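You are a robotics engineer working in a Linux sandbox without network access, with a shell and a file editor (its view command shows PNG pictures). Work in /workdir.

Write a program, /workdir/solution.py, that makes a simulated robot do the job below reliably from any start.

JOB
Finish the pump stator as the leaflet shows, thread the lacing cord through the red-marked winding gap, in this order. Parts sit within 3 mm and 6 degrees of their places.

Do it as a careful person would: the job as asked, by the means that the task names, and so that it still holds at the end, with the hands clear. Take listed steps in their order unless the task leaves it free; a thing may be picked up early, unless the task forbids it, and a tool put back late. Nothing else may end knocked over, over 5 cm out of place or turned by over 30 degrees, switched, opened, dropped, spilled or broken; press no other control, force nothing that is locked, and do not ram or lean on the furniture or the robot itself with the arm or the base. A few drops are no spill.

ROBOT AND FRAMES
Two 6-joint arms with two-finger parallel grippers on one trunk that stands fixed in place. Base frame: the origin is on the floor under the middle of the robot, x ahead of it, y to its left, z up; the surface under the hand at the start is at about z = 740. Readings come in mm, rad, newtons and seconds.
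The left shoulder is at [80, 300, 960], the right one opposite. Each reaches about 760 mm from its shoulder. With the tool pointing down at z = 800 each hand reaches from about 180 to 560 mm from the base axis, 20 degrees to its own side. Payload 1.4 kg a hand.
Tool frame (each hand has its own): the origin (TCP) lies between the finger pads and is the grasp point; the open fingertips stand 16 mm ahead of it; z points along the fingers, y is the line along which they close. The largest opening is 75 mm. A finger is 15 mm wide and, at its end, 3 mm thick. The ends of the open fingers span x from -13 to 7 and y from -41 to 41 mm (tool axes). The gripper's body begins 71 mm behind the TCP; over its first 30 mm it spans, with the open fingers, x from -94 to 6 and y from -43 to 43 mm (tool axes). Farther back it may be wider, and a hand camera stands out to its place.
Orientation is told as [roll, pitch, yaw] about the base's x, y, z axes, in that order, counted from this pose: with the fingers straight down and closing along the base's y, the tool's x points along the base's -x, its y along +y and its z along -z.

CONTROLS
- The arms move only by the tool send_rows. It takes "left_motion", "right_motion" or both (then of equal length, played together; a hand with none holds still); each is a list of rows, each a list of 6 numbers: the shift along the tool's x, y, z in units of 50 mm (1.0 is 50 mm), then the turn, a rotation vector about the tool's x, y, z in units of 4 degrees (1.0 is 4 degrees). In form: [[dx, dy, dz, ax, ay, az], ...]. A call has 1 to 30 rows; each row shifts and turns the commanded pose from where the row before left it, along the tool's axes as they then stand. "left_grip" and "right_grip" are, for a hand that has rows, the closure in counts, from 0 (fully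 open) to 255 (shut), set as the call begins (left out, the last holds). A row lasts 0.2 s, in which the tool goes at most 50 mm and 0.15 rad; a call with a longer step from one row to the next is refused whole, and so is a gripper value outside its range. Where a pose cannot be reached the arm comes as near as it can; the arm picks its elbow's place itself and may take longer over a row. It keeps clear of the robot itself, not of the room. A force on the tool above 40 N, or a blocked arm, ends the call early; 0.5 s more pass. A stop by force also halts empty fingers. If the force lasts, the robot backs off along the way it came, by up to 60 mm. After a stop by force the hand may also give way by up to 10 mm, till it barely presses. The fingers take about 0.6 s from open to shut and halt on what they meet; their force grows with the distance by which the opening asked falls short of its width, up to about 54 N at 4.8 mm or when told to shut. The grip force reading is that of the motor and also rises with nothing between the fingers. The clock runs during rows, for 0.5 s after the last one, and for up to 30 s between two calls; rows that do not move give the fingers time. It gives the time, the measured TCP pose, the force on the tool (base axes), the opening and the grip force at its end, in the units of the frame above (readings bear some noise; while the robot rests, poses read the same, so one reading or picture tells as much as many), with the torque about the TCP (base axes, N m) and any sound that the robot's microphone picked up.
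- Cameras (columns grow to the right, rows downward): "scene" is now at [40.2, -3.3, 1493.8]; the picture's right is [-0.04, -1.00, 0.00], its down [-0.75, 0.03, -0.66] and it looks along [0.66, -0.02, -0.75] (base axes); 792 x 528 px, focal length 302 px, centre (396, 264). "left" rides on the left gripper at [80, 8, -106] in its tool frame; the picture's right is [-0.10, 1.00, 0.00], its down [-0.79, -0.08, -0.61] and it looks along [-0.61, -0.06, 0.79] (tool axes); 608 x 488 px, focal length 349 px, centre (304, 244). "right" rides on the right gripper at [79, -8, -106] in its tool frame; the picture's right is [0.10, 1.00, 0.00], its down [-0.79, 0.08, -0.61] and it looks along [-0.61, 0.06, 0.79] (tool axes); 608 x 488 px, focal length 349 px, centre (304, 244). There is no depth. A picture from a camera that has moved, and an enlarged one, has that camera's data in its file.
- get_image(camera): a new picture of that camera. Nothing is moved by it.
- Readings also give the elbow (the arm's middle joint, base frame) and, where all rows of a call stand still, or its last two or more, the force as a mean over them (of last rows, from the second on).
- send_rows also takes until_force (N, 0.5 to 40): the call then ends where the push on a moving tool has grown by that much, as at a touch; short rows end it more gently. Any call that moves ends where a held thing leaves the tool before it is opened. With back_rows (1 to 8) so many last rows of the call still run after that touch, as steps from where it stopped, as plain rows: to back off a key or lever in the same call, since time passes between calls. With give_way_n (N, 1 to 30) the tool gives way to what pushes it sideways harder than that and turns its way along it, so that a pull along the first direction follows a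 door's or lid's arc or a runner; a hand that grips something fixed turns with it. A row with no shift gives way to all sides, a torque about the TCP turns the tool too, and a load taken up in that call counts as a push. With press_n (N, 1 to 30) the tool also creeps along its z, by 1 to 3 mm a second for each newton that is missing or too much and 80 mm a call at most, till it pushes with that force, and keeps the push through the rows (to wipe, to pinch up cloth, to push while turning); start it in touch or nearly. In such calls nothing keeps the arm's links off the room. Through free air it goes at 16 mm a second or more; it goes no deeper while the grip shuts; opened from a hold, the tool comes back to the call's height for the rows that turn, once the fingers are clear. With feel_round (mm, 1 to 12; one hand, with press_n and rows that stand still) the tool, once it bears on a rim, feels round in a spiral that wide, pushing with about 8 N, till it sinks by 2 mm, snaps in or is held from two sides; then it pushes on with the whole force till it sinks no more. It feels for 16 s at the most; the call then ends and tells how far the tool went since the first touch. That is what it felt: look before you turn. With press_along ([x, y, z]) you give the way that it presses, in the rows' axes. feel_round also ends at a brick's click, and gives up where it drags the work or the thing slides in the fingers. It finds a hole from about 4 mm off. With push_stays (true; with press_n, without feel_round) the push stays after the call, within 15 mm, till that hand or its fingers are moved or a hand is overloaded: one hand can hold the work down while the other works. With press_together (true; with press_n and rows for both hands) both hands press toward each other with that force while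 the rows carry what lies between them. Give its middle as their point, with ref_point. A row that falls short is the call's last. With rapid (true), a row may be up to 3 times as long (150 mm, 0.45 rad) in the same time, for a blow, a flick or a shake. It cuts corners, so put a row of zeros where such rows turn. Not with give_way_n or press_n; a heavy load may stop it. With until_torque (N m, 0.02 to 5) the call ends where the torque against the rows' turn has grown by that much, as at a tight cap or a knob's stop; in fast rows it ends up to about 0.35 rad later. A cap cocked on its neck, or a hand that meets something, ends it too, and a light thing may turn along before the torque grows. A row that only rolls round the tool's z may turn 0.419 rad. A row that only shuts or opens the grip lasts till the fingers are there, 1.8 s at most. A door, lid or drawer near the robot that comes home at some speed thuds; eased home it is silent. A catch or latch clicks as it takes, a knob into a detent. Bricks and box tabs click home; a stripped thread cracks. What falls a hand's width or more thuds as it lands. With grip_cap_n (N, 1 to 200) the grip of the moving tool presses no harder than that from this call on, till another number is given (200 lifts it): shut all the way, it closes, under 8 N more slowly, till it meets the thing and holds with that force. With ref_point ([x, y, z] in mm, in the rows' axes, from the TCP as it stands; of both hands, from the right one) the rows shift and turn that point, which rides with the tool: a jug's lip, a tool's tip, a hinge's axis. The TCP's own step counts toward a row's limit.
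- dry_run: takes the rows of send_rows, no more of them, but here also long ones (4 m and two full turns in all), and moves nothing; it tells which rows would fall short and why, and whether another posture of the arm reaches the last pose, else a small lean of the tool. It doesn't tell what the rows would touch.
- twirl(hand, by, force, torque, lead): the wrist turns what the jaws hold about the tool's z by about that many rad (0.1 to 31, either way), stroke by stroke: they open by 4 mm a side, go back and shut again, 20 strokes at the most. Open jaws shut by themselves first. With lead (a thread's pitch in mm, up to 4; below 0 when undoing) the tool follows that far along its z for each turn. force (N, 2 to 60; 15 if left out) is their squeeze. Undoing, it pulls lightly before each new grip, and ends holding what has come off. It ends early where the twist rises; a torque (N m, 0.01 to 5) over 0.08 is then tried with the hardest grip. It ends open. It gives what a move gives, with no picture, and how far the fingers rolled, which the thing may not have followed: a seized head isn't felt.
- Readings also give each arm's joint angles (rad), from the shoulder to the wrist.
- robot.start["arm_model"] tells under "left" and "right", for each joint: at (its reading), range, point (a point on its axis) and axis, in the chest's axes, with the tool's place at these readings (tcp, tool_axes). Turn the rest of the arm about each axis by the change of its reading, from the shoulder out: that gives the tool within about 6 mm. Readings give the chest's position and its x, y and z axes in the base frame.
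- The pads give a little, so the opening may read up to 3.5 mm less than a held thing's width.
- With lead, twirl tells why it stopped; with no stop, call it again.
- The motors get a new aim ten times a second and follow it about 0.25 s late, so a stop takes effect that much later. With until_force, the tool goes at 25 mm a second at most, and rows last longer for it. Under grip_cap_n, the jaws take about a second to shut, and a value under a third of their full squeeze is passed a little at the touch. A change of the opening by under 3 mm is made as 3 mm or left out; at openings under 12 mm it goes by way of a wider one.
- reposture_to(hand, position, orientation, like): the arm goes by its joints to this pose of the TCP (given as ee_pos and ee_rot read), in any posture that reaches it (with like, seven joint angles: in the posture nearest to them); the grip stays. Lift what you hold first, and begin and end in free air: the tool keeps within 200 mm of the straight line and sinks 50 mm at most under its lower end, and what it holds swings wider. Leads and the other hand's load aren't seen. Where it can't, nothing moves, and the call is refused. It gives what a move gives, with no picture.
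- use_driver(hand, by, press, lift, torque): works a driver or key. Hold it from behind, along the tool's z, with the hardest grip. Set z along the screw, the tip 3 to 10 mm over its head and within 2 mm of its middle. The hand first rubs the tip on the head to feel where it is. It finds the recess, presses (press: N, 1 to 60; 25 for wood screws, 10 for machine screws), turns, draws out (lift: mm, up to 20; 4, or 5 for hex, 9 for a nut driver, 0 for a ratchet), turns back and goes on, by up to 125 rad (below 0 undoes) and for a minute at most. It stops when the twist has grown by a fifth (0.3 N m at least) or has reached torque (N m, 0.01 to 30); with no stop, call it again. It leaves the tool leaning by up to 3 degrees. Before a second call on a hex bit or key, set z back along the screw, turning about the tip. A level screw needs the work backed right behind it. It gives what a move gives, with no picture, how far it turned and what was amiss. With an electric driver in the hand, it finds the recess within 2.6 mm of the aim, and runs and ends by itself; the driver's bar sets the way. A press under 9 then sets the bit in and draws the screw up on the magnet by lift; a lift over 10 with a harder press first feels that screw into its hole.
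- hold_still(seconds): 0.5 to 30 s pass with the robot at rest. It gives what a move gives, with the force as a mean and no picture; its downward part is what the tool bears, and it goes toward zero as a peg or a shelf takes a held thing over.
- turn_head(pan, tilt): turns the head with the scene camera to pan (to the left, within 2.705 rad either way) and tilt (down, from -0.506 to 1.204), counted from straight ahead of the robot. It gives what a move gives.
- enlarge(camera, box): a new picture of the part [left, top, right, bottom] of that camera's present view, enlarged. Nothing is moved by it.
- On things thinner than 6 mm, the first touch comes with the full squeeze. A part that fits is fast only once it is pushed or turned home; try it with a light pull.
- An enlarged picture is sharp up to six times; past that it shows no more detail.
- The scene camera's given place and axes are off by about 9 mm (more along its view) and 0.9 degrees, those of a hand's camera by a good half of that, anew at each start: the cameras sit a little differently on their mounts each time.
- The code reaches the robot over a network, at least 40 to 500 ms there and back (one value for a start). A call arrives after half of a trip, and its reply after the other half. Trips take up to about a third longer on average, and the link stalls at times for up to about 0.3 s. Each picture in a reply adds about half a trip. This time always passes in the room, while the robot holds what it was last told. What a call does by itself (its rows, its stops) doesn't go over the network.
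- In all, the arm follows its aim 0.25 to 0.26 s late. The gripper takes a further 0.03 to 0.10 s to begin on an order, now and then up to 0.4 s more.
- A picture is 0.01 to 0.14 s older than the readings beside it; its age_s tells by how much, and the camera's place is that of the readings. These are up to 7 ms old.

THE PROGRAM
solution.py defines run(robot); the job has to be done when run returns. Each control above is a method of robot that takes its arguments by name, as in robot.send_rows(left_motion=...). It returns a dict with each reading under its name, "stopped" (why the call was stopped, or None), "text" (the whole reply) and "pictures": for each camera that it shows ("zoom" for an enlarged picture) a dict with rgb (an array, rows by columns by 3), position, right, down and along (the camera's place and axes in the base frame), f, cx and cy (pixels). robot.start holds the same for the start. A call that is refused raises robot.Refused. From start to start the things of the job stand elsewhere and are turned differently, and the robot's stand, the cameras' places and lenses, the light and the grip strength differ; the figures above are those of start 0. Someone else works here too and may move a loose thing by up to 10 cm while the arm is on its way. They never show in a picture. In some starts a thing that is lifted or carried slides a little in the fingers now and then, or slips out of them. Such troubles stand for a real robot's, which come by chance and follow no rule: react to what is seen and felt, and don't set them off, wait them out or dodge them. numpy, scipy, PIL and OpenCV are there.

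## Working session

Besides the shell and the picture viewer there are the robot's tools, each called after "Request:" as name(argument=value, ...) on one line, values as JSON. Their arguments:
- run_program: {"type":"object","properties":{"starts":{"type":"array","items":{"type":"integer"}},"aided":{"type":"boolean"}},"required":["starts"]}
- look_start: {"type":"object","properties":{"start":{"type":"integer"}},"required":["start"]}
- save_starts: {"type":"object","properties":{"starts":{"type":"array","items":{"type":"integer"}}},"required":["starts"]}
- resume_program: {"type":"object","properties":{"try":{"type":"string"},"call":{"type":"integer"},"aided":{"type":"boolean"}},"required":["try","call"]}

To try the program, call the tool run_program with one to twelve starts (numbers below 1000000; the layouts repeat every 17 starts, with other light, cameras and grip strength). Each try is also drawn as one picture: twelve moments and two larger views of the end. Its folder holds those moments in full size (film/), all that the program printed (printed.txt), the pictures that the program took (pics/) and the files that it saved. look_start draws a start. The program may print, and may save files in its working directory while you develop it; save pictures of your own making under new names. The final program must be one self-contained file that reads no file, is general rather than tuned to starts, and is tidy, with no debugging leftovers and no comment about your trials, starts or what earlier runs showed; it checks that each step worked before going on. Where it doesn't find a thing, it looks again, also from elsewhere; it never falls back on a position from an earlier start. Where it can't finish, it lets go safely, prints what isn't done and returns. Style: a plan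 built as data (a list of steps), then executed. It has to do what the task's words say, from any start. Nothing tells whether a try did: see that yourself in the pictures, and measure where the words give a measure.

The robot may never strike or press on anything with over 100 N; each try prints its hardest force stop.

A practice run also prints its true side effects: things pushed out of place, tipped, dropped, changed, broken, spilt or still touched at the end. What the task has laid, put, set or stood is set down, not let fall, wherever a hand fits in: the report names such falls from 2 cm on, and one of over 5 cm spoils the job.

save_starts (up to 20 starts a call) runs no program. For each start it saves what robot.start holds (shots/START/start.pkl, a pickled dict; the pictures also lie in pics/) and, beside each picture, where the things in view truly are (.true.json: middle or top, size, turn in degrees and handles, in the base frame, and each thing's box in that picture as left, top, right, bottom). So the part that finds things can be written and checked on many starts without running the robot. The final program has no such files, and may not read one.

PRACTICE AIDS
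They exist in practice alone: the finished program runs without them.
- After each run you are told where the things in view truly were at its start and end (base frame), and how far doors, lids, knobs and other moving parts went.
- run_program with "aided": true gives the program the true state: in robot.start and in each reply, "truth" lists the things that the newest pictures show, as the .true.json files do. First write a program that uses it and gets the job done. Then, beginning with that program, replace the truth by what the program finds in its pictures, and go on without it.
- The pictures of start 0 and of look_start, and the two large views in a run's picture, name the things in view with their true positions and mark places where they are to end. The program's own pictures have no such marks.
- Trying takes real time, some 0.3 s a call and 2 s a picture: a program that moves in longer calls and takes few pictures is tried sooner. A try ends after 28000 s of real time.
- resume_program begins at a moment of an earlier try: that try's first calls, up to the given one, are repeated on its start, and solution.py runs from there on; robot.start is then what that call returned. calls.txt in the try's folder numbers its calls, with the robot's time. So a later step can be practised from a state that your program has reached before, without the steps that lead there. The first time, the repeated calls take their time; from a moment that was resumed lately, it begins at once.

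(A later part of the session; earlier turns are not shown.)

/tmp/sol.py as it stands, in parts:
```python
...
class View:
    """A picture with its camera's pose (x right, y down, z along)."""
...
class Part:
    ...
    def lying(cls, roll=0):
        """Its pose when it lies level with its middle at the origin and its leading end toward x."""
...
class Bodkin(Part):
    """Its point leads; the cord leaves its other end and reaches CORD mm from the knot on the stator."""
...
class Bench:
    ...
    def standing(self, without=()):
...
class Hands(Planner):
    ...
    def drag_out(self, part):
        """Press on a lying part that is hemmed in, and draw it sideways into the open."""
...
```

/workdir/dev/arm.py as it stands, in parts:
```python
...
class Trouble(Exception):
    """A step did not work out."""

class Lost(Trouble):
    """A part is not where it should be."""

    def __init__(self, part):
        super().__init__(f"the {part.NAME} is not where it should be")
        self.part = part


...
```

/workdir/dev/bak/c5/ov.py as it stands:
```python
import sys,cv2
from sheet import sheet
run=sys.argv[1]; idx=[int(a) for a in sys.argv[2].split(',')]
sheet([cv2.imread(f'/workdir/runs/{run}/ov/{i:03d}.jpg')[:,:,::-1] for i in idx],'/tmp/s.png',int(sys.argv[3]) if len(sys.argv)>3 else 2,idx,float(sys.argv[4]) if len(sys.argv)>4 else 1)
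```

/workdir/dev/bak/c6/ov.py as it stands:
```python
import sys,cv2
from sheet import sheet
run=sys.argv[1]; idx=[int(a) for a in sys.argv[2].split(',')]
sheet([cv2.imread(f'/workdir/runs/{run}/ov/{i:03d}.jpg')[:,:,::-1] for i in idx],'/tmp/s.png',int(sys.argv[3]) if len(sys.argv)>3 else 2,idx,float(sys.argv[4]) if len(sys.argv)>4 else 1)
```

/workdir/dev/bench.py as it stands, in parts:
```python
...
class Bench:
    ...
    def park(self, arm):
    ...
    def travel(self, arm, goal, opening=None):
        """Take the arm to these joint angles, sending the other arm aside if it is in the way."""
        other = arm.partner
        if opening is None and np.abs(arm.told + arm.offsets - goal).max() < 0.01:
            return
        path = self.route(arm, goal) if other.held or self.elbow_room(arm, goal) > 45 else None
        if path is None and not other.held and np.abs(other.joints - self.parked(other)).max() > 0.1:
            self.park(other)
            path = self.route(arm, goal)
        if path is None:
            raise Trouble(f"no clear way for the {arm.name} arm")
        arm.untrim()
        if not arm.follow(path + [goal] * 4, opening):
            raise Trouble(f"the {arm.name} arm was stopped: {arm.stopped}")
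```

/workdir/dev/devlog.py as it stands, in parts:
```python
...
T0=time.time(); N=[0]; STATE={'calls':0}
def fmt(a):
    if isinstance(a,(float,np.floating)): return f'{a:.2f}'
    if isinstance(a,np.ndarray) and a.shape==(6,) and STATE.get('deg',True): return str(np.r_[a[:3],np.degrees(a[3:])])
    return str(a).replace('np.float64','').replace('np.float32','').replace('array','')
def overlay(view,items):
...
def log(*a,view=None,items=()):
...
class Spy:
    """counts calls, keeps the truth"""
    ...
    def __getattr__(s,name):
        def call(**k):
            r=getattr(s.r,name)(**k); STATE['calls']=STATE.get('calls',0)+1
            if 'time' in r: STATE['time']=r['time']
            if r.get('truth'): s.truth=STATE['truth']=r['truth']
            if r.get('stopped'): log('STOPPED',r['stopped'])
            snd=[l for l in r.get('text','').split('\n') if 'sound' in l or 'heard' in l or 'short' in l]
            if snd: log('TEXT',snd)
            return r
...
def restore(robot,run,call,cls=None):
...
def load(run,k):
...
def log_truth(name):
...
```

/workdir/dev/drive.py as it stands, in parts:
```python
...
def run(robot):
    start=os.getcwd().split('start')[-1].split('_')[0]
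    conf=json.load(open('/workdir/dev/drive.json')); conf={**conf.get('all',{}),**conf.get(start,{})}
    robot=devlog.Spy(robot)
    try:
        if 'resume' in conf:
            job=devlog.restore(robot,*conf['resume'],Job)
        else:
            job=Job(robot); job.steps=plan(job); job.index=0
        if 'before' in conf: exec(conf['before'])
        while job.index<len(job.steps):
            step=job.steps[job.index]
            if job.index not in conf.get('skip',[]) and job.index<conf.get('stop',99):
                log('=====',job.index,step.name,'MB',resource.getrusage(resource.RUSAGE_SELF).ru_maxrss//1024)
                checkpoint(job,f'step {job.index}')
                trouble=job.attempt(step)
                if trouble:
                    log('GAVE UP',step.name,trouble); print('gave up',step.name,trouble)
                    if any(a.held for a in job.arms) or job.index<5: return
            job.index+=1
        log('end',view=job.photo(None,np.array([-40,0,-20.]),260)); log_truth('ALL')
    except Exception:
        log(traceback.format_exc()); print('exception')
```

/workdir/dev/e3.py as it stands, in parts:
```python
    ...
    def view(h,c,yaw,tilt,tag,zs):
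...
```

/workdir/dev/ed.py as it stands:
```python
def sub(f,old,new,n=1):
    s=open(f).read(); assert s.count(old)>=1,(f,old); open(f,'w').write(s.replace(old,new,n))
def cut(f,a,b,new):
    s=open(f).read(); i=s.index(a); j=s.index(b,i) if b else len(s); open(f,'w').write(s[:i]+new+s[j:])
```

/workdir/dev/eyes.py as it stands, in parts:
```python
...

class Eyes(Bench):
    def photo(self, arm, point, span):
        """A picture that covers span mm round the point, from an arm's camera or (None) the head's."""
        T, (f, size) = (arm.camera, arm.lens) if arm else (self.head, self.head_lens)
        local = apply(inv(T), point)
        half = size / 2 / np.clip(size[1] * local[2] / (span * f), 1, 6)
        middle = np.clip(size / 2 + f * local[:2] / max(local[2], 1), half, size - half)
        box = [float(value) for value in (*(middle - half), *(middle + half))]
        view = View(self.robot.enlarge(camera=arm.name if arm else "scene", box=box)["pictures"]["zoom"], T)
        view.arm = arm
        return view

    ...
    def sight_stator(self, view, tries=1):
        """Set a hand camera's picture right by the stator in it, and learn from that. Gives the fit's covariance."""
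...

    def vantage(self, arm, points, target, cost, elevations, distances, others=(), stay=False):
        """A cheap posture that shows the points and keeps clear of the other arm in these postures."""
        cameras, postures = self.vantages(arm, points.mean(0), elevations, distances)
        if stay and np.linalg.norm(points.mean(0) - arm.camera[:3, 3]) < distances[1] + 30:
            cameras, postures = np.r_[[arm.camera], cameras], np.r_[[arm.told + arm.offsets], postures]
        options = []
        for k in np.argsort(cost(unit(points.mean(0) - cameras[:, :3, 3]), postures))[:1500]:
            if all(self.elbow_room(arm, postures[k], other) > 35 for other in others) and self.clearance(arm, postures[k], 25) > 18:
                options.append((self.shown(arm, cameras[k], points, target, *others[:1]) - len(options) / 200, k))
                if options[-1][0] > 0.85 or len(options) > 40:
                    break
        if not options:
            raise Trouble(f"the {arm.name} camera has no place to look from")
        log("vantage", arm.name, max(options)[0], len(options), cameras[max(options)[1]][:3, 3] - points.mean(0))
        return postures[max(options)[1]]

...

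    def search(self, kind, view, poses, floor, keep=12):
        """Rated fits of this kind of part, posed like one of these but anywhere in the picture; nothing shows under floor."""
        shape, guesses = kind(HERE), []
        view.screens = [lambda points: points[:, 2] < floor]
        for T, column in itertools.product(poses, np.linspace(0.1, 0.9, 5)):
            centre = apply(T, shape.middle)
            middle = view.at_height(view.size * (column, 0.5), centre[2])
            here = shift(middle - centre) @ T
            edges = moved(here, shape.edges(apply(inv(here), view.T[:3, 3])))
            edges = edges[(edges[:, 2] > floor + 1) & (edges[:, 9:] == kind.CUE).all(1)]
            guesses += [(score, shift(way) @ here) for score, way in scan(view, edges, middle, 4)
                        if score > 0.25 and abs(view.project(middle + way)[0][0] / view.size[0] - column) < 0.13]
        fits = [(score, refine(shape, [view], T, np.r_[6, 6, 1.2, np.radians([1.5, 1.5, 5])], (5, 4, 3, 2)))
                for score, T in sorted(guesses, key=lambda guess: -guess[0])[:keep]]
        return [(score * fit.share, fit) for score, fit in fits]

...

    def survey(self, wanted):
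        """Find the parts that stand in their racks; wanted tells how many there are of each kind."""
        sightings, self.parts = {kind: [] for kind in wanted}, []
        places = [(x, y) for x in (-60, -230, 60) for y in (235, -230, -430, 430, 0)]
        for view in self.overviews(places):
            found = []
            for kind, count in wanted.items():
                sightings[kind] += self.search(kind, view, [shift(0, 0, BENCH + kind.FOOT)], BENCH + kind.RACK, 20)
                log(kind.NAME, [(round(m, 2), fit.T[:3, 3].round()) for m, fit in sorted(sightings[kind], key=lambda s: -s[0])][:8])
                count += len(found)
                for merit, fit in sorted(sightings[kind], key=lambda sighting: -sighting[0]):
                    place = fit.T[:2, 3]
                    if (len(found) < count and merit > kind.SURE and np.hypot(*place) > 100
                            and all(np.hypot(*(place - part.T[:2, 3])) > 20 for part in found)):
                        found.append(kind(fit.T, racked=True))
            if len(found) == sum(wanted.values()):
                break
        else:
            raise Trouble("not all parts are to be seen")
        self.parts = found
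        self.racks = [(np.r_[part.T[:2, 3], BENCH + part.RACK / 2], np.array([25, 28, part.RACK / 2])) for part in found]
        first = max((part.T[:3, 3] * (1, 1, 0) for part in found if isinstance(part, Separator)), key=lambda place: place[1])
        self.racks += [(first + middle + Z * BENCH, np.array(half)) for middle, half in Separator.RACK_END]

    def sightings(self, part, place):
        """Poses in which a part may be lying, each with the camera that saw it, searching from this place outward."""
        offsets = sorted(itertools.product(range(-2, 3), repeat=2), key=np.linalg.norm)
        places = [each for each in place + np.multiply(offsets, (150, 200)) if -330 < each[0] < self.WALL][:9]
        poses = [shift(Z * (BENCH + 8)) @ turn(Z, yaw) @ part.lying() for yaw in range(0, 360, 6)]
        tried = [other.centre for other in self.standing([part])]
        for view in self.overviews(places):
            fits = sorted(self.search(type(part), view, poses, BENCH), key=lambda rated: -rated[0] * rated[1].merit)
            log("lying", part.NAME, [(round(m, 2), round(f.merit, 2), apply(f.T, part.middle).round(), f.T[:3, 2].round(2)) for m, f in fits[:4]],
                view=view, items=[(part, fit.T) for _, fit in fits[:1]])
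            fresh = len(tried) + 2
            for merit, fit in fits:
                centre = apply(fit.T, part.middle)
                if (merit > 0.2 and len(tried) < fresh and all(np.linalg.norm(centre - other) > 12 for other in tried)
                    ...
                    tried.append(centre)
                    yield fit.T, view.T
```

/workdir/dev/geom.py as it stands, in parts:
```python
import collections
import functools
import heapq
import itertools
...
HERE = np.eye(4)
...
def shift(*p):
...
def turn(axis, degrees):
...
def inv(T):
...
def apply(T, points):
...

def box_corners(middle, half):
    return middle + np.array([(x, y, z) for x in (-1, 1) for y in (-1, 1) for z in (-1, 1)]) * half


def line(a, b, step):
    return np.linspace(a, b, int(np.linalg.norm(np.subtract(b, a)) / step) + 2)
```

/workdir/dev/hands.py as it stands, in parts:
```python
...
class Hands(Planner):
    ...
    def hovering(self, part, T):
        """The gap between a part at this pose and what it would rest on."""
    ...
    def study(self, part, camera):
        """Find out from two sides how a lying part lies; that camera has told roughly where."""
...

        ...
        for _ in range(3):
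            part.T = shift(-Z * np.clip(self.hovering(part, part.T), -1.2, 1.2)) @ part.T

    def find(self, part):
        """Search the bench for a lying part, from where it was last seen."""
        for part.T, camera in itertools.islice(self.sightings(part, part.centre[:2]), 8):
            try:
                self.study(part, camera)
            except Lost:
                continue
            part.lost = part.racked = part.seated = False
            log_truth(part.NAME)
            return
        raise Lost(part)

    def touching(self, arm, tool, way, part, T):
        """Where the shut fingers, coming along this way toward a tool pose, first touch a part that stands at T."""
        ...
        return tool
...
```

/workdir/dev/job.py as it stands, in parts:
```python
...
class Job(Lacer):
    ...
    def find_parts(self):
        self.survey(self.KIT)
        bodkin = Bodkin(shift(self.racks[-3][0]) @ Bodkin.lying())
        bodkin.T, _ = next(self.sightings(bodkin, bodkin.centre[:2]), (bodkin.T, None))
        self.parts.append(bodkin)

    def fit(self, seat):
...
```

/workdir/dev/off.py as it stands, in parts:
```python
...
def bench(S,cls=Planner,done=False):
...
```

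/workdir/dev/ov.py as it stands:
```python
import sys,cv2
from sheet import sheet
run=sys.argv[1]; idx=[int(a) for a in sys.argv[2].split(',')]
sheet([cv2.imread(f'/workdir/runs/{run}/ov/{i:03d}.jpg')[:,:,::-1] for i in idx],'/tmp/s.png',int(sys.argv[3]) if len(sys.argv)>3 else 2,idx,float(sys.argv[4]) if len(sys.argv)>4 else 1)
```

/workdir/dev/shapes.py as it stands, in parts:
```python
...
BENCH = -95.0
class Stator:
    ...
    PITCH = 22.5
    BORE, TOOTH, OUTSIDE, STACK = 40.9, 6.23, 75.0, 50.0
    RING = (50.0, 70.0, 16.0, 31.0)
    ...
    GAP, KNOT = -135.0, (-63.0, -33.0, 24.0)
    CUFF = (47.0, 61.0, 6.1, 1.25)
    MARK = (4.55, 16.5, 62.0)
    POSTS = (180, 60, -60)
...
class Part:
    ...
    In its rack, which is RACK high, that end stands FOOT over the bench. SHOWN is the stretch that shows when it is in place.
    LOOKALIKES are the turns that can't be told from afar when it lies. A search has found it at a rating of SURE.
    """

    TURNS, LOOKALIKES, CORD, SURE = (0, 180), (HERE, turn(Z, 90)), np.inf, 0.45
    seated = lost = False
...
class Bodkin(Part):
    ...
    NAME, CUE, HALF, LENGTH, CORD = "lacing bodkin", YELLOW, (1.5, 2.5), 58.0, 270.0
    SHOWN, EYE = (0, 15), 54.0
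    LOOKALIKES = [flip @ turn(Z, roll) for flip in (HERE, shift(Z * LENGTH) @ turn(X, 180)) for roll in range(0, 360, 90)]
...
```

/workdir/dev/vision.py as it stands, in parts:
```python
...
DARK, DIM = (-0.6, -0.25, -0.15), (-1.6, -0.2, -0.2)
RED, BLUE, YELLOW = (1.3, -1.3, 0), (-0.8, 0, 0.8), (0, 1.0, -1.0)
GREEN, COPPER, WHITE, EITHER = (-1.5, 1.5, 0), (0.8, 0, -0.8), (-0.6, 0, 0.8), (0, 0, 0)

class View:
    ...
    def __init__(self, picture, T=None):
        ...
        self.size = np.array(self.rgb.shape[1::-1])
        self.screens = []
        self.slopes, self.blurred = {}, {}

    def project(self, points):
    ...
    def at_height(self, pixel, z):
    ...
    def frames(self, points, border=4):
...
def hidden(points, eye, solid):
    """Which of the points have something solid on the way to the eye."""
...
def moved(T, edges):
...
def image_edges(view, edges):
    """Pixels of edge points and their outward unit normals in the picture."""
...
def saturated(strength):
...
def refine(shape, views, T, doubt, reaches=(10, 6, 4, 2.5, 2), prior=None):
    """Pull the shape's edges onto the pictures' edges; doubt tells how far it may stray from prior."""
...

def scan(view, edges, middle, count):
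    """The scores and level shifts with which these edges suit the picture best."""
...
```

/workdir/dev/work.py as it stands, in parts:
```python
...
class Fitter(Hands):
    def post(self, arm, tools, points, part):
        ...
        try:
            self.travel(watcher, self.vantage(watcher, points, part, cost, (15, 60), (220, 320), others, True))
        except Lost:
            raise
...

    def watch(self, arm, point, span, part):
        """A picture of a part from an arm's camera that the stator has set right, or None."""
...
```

```bash
cd /workdir/dev; grep -n "lying" ../runs/023_start33/log.txt | sed 's/\(.\{60\}\).*\(\[ov[0-9]*\]\)/\1 \2/' | head -14; ./py ov.py 023_start33 30,40,41,43 2 0.8
```

```text
38:  131 c32 t92 lying lacing bodkin [((0.24), (0.54), ([ 30 [ov12]
39:  136 c33 t92 lying lacing bodkin [] [ov13]
40:  142 c34 t92 lying lacing bodkin [((0.12), (0.26), ([ -5 [ov14]
41:  148 c35 t92 lying lacing bodkin [((0.21), (0.46), ([ 16 [ov15]
42:  154 c36 t92 lying lacing bodkin [((0.26), (0.47), ([150 [ov16]
43:  161 c37 t92 lying lacing bodkin [] [ov17]
44:  167 c38 t92 lying lacing bodkin [] [ov18]
45:  173 c39 t92 lying lacing bodkin [] [ov19]
46:  180 c40 t92 lying lacing bodkin [((0.25), (0.39), ([116 [ov20]
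48:  189 c42 t128 lying lacing bodkin [((0.4), (0.66), ([ -6 [ov21]
51:  197 c44 t134 lying lacing bodkin [((0.2), (0.44), ([ 26 [ov22]
76:  325 c67 t227 lying lacing bodkin [((0.24), (0.51), ([ 3 [ov29]
77:  331 c68 t227 lying lacing bodkin [((0.13), (0.37), ([ - [ov30]
78:  338 c69 t227 lying lacing bodkin [((0.12), (0.27), ([ - [ov31]
```

View /tmp/s.png

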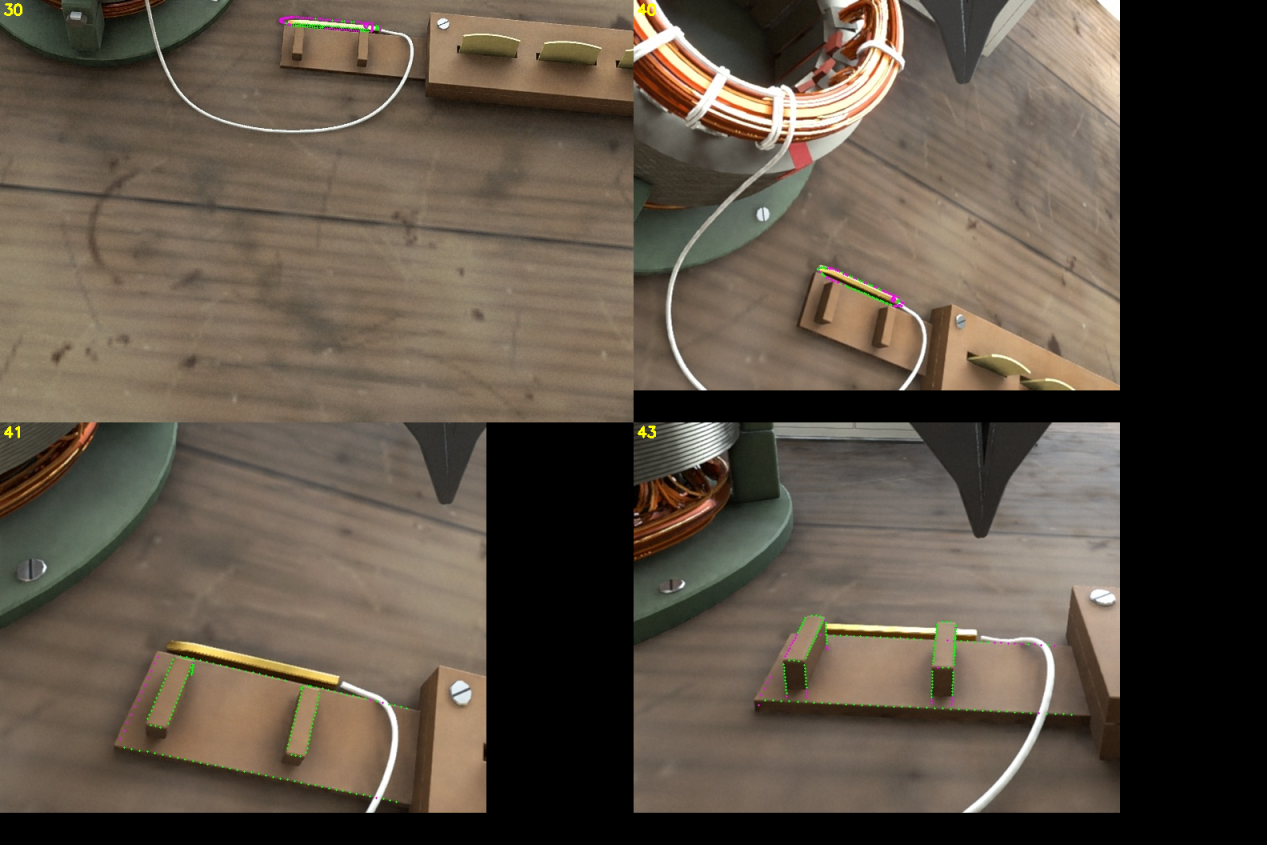

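```bash
cd /workdir/dev; cat > /tmp/e.py <<'E'
from ed import *
cut('vision.py','def scan(view',None,'''def slopes_of(view, cue):
    """How steeply the cue falls in each of 16 directions, at half the picture's size and with a margin."""
    smooth = cv2.GaussianBlur(view.log @ np.float32(cue), (0, 0), 1.5)
    dx, dy = (cv2.Sobel(smooth, cv2.CV_32F, k, 1 - k)[::2, ::2] / 2 for k in (1, 0))
    return [np.pad(saturated(np.maximum(-dx * float(np.cos(a)) - dy * float(np.sin(a)), 0)), 150) for a in np.arange(16) * np.pi / 8]


def scan(view, slopes, edges, middle, count):
    """The scores and level shifts with which these edges suit the picture best, in an upright strip of it round their middle."""
    edges = edges[::len(edges) // 90 + 1]
    pixels, normals, _ = image_edges(view, edges)
    centre = view.project(middle)[0]
    left, right = (np.clip(centre[0] + np.array([-0.12, 0.12]) * view.size[0], 0, view.size[0]) / 2).astype(int)
    score = np.zeros((view.size[1] // 2, right - left), np.float32)
    ways = np.round(np.arctan2(normals[:, 1], normals[:, 0]) * 8 / np.pi).astype(int) % 16
    for (column, row), way in zip(np.clip((pixels - centre) / 2 + 150, 0, 300).round().astype(int), ways):
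        score += slopes[way][row:row + len(score), column + left:column + right]
    rows, columns = np.nonzero(score == cv2.dilate(score, np.ones((15, 15), np.uint8)))
    return [(score[rows[k], columns[k]] / len(ways), view.at_height((2 * (left + columns[k]), 2 * rows[k]), middle[2]) - middle)
            for k in np.argsort(-score[rows, columns])[:count]]
''')
sub('vision.py','''        self.screens = []
        self.slopes, self.blurred = {}, {}
''','''        self.screens, self.blurred = [], {}
''')
cut('eyes.py','    def search(self','    def survey','''    def search(self, kind, view, poses, floor, keep):
        """Rated fits of this kind of part, posed like one of these but anywhere on the bench; nothing shows under floor."""
        shape, slopes, guesses = kind(HERE), slopes_of(view, kind.CUE), []
        view.screens = [lambda points: points[:, 2] < floor]
        for T, column in itertools.product(poses, np.linspace(0.1, 0.9, 5)):
            centre = apply(T, shape.middle)
            middle = view.at_height(view.size * (column, 0.5), centre[2])
            here = shift(middle - centre) @ T
            edges = moved(here, shape.edges(apply(inv(here), view.T[:3, 3])))
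            edges = edges[(edges[:, 2] > floor + 1) & (edges[:, 9:] == kind.CUE).all(1)]
            guesses += [(score, middle + way, shift(way) @ here) for score, way in scan(view, slopes, edges, middle, 4)
                        if score > 0.2 and (np.abs(middle + way - self.AREA[0]) < self.AREA[1]).all()]
        centres = np.reshape([centre for _, centre, _ in guesses], (-1, 3))
        behind = hidden(centres, view.T[:3, 3], lambda points: (np.hypot(points[:, 0], points[:, 1]) < 80) & (points[:, 2] < 35))
        rated = []
        for score, centre, T in sorted(itertools.compress(guesses, ~behind), key=lambda guess: -guess[0]):
            if len(rated) < keep and sum(np.linalg.norm(apply(fit.T, shape.middle) - centre) < 15 for _, fit in rated) < 4:
                fit = refine(shape, [view], T, np.r_[6, 6, 1.2, np.radians([1.5, 1.5, 5])], (5, 4, 3, 2))
                rated.append((score * fit.share, fit))
        return sorted(rated, key=lambda sighting: -sighting[0])

    def overviews(self, *rounds):
        """Pictures of places on the bench; each round of places is shown by the head's camera and then by the hands'."""
        for places in rounds:
            points = [np.r_[place, BENCH + 15] for place in places]
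            for arm in self.arms:
                if not arm.held:
                    self.park(arm)
            yield from (self.photo(None, point, 240) for point in points)
            for point in points:
                arm = min(self.arms, key=lambda arm: np.linalg.norm(arm.linkage.root[:3, 3] - point))
                with contextlib.suppress(Unreachable):
                    self.travel(arm, self.vantage(arm, point[None], None, self.nearness(arm), (55, 85), (280, 360)))
                    yield self.photo(arm, point, 240)

''')
sub('eyes.py','class Eyes(Bench):\n','class Eyes(Bench):\n    AREA = np.array([(-125, 0, BENCH), (235, 560, 50)])\n\n')
sub('eyes.py','''    def vantage(self, arm''','''    @staticmethod
    def nearness(arm):
        return lambda sights, postures: np.abs(postures - arm.joints).max(1)

    def vantage(self, arm''')
sub('eyes.py','raise Trouble(f"the {arm.name} camera has no place to look from")','raise Unreachable(f"the {arm.name} camera has no place to look from")')
sub('bench.py','raise Trouble(f"no clear way','raise Unreachable(f"no clear way')
sub('arm.py','class Lost(Trouble):','''class Unreachable(Trouble):
    """An arm can't get to where it is wanted; nothing has moved."""


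class Lost(Trouble):''')
sub('geom.py','import collections\n','import collections\nimport contextlib\n')
cut('work.py','        try:\n            self.travel(watcher','    def watch','''        with contextlib.suppress(Unreachable):
            self.travel(watcher, self.vantage(watcher, points, part, cost, (15, 60), (220, 320), others, True))
            if not watcher.trimmed:
                self.sight_stator(self.photo(watcher, Z * 25, 200), 12)

''')
sub('eyes.py','''            raise Unreachable(f"the {arm.name} camera has''','''            log("no vantage", arm.name)
            raise Unreachable(f"the {arm.name} camera has''')
sub('eyes.py','''                    if (len(found) < count and merit > kind.SURE and np.hypot(*place) > 100
                            and all(np.hypot(*(place - part.T[:2, 3])) > 20 for part in found)):''','''                    if len(found) < count and merit > kind.SURE and all(np.hypot(*(place - part.T[:2, 3])) > 20 for part in found):''')
sub('eyes.py','BENCH + kind.RACK, 20)','BENCH + kind.RACK, 24)')
E
./py /tmp/e.py; cat > /tmp/t.py <<'E'
import devlog,time,re
from off import *
builtins=__import__('builtins'); builtins.log=lambda *a,**k:None
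b=bench((600,0))
TRUE={'023_start33':(-52.5,-151),'023_start20':(-57,-147),'023_start27':(-65,-155)}
for run,true in TRUE.items():
    ks=[int(re.search(r'\[ov(\d+)\]',l).group(1)) for l in open(f'/workdir/runs/{run}/log.txt') if 'lying lacing' in l]
    for k in ks[:16]:
        v=devlog.load(run,k)
        poses=[shift(Z*(BENCH+6))@turn(Z,yaw)@Bodkin.lying(roll) for yaw in range(0,180,6) for roll in (0,90)]
        t=time.time(); r=b.search(Bodkin,v,poses,BENCH,16); t=time.time()-t
        d=lambda f:np.hypot(*(apply(f.T,Z*29)[:2]-true))<16
        T=[(round(m,2),round(f.merit,2)) for m,f in r if d(f)][:1]; F=[(round(m,2),round(f.merit,2),apply(f.T,Z*29)[:2].round()) for m,f in r if not d(f)][:1]
        print(run[-2:],k,v.size[0],v.frames(np.r_[true,-90][None])[0],devlog.fmt(T),devlog.fmt(F),round(t,1))
E
./py /tmp/t.py
```

```text
33 12 792 True [((0.28), (0.61))] [((0.12), (0.38), ([ -56., -170.]))] 0.7
33 13 792 False [] [] 0.5
33 14 792 False [] [((0.1), (0.29), ([ -40., -486.]))] 0.7
33 15 792 False [] [((0.07), (0.36), ([-64., 179.]))] 0.6
33 16 792 False [] [] 0.5
33 17 792 False [] [((0.1), (0.4), ([-307., -492.]))] 0.6
33 18 792 False [] [] 0.5
33 19 792 False [] [] 0.5
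33 20 792 False [] [] 0.5
33 21 608 True [((0.53), (0.76))] [((0.2), (0.53), ([ -60., -165.]))] 0.6
33 22 792 True [((0.32), (0.63))] [((0.13), (0.39), ([ -53., -171.]))] 0.7
33 29 792 True [((0.33), (0.67))] [((0.13), (0.38), ([ -54., -169.]))] 0.6
33 30 792 True [((0.27), (0.65))] [((0.12), (0.4), ([ -54., -135.]))] 0.7
33 31 792 False [] [((0.12), (0.27), ([ -43., -485.]))] 0.7
33 32 792 False [] [((0.04), (0.22), ([ 90., 122.]))] 0.6
33 33 792 False [] [] 0.5
20 12 792 True [((0.4), (0.61))] [((0.21), (0.47), ([ -57., -163.]))] 0.7
20 13 792 True [((0.41), (0.63))] [((0.22), (0.46), ([ -57., -163.]))] 0.7
20 20 792 True [((0.4), (0.61))] [((0.23), (0.49), ([ -57., -163.]))] 0.7
20 27 792 True [((0.4), (0.59))] [((0.25), (0.5), ([ -58., -163.]))] 0.7
27 12 792 True [((0.47), (0.73))] [((0.12), (0.35), ([ -63., -186.]))] 0.7
```

```bash
cd /workdir/dev; cat > /tmp/e.py <<'E'
from ed import *
cut('eyes.py','    def sightings(self',None,'''    def sightings(self, part):
        """Poses in which a part may be lying, each with the camera that saw it, searching outward from where it was."""
        place = part.centre[:2]
        grid = sorted(itertools.product((-240, -90, 60), range(-400, 401, 200)), key=lambda each: np.linalg.norm(each - place))
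        poses = [shift(Z * (BENCH + 6)) @ turn(Z, yaw) @ part.lying(roll) for yaw in range(0, 180, 6) for roll in part.ROLLS]
        tried = [other.centre for other in self.standing([part])]
        for view in self.overviews([place], grid[:6], grid[6:]):
            fits = self.search(type(part), view, poses, BENCH, 16)
            log("lying", part.NAME, [(round(m, 2), round(f.merit, 2), apply(f.T, part.middle).round(), f.T[:3, 2].round(2)) for m, f in fits[:4]],
                view=view, items=[(part, fit.T) for _, fit in fits[:1]])
            for rating, fit in fits:
                centre = apply(fit.T, part.middle)
                if rating > 0.2 and all(np.linalg.norm(centre - other) > 22 for other in tried):
                    tried.append(centre)
                    yield fit.T, view.T
''')
cut('hands.py','    def find(self','    def touching','''    def find(self, part):
        """Search the bench for a lying part."""
        part.lost = True
        for T, camera in itertools.islice(self.sightings(part), 8):
            with contextlib.suppress(Lost, Unreachable):
                part.T = self.study(type(part)(T), camera)
                part.lost = part.racked = part.seated = False
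                log_truth(part.NAME)
                return
        raise Lost(part)

''')
sub('hands.py','''            part.T = shift(-Z * np.clip(self.hovering(part, part.T), -1.2, 1.2)) @ part.T
''','''            part.T = shift(-Z * np.clip(self.hovering(part, part.T), -1.2, 1.2)) @ part.T
        return part.T
''')
sub('job.py','''        bodkin = Bodkin(shift(self.racks[-3][0]) @ Bodkin.lying())
        bodkin.T, _ = next(self.sightings(bodkin, bodkin.centre[:2]), (bodkin.T, None))
        self.parts.append(bodkin)
''','''        self.parts.append(Bodkin(shift(self.racks[-3][0] + Z * 14) @ turn(Z, 90) @ Bodkin.lying()))
''')
sub('shapes.py','''    TURNS, LOOKALIKES, CORD, SURE = (0, 180), (HERE, turn(Z, 90)), np.inf, 0.45''','''    TURNS, ROLLS, LOOKALIKES, CORD, SURE = (0, 180), (0,), (HERE, turn(Z, 90)), np.inf, 0.45''')
sub('shapes.py','''    LOOKALIKES are the turns that can't be told from afar when it lies. A search has found it at a rating of SURE.''','''    It may lie at any of the ROLLS; LOOKALIKES are the turns that can't be told from afar then. A search is SURE at that rating.''')
sub('shapes.py','SHOWN, EYE = (0, 15), 54.0','SHOWN, ROLLS, EYE = (0, 15), (0, 90), 54.0')
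sub('shapes.py','RED, BLUE' if False else 'BORE, TOOTH, OUTSIDE, STACK = 40.9, 6.23, 75.0, 50.0','BORE, TOOTH, OUTSIDE = 40.9, 6.23, 75.0')
sub('shapes.py','    CUFF = (47.0, 61.0, 6.1, 1.25)\n','')
sub('vision.py','GREEN, COPPER, WHITE, EITHER = (-1.5, 1.5, 0), (0.8','COPPER, WHITE, EITHER = (0.8')
cut('geom.py','def box_corners','def line','')
E
./py /tmp/e.py; ./py build.py /tmp/built.py; cat > /tmp/t.py <<'E'
import devlog,time,re,traceback
from off import *
from job import Job
import builtins; builtins.traceback=traceback
# survey on the saved pictures of the four runs
for run in ('023_start33','023_start20','023_start27','023_start23'):
    import glob,json,cv2
    j=devlog.restore(None,run,[int(l.split()[4]) for l in open(f'/workdir/runs/{run}/log.txt') if 'step 4' in l][0],Job)
    print(run,[l[:60] for l in open(f'/workdir/runs/{run}/calls.txt')][24:36]); break
E
./py /tmp/t.py; ls ../runs/023_start33/pics | head -40 | tr '\n' ' '
```

```text
unused beside in outline
unused reaches in best_fit
unused dx in slopes_of
unused dy in slopes_of
unused x in favour
unused y in favour
unused rim in balls
unused middle in balls
unused half in balls
unused outward in __init__
unused twist in straight
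unused away in standing
unused tails in route
unused end in genexpr
unused first in survey
unused holds in holds_for
unused neck in __init__
unused ways in chain
unused leading in fingering
unused tilt in bore_poses
unused tools in bore_poses
unused pitch in draw_through
never used: []
self.? : []
long lines: [512, 2201] lines 2286
023_start33 ['25 83.5 s send_rows\n', '26 83.9 s enlarge\n', '27 86.9 s send_rows\n', '28 92.3 s send_rows\n', '29 92.6 s enlarge\n', '30 94.0 s enlarge\n', '31 95.2 s enlarge\n', '32 96.4 s enlarge\n', '33 99.5 s enlarge\n', '34 102.5 s enlarge\n', '35 105.7 s enlarge\n', '36 109.0 s enlarge\n']
000_left.json 000_left.png 000_right.json 000_right.png 000_scene.json 000_scene.png 001_zoom.json 001_zoom.png 003_zoom.json 003_zoom.png 006_scene.json 006_scene.png 007_zoom.json 007_zoom.png 010_zoom.json 010_zoom.png 013_zoom.json 013_zoom.png 017_zoom.json 017_zoom.png 021_zoom.json 021_zoom.png 026_zoom.json 026_zoom.png 029_zoom.json 029_zoom.png 032_zoom.json 032_zoom.png 036_zoom.json 036_zoom.png 041_zoom.json 041_zoom.png 042_zoom.json 042_zoom.png 043_zoom.json 043_zoom.png 044_zoom.json 044_zoom.png 045_zoom.json 045_zoom.png 
```

```bash
cd /workdir/dev; cat > /tmp/t.py <<'E'
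import devlog,time,re,traceback,glob,json,cv2
from off import *
from job import Job
import builtins; builtins.traceback=traceback
builtins.log=lambda *a,**k:None
for run in ('023_start33','023_start20','023_start27','023_start23'):
    j=devlog.restore(None,run,[int(l.split()[4]) for l in open(f'/workdir/runs/{run}/log.txt') if 'step 4' in l][0],Job)
    vs=[]
    for f in sorted(glob.glob(f'/workdir/runs/{run}/pics/*_zoom.png'))[:22]:
        im=cv2.imread(f)[:,:,::-1]
        if im.shape[1]==792:
            d=json.load(open(f[:-3]+'json')); d['rgb']=im; vs.append(View(d,j.head))
    n=[0]
    def ov(p):
        for v in vs[1:]: n[0]+=1; yield v
    j.overviews=ov
    t=time.time(); j.survey(j.KIT); print(run,n,round(time.time()-t,1),[(p.NAME[0],*p.T[:2,3].round()) for p in j.parts].__repr__().replace('np.float64','').replace('(','').replace(')','').replace('.0',''))
E
./py /tmp/t.py
```

```text
023_start33 [3] 1.9 ['b', -68, -391, 'y', -68, -465, 'r', -68, -428, 'p', -68, -341, 'p', -69, -293, 'p', -69, -246, 's', -50, 281, 's', -50, 210, 's', -50, 317, 's', -50, 174, 's', -50, 245, 's', -52, 137]
023_start20 [3] 2.1 ['b', -69, -391, 'y', -68, -465, 'r', -68, -428, 'p', -69, -293, 'p', -69, -341, 'p', -69, -245, 's', -51, 175, 's', -51, 211, 's', -51, 283, 's', -51, 319, 's', -51, 139, 's', -51, 247]
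023_start27 [3] 1.7 ['b', -68, -391, 'y', -67, -465, 'r', -67, -428, 'p', -67, -294, 'p', -67, -342, 'p', -68, -245, 's', -51, 175, 's', -52, 282, 's', -51, 318, 's', -53, 138, 's', -51, 246, 's', -53, 210]
023_start23 [3] 2.0 ['b', -68, -391, 'y', -67, -466, 'r', -67, -429, 'p', -68, -342, 'p', -68, -245, 'p', -68, -293, 's', -53, 280, 's', -53, 316, 's', -53, 173, 's', -53, 138, 's', -53, 209, 's', -53, 245]
```

```bash
cd /workdir/dev; cat > /tmp/e.py <<'E'
from ed import *
sub('devlog.py',"            r=getattr(s.r,name)(**k);","            if time.time()-T0>STATE.get('limit',1e9) or os.path.exists('STOP') or os.path.exists('/workdir/dev/STOP'): raise RuntimeError('time limit')\n            r=getattr(s.r,name)(**k);")
sub('drive.py',"    robot=devlog.Spy(robot)\n","    robot=devlog.Spy(robot); devlog.STATE['limit']=conf.get('limit',7000)\n")
sub('drive.py',"'MB',resource","'cpu',round(__import__('time').process_time()),'MB',resource")
E
./py /tmp/e.py; echo '{"all":{"limit":7200}}' > drive.json; cat ../solution.py; ./py -c "import drive"; df -h /workdir | tail -1; du -sh ../runs
```

```text
import sys
sys.path.insert(0,'/workdir/dev')
from drive import run
/dev/vda        252G  3.6G   78G   5% /
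2.1G	../runs
```

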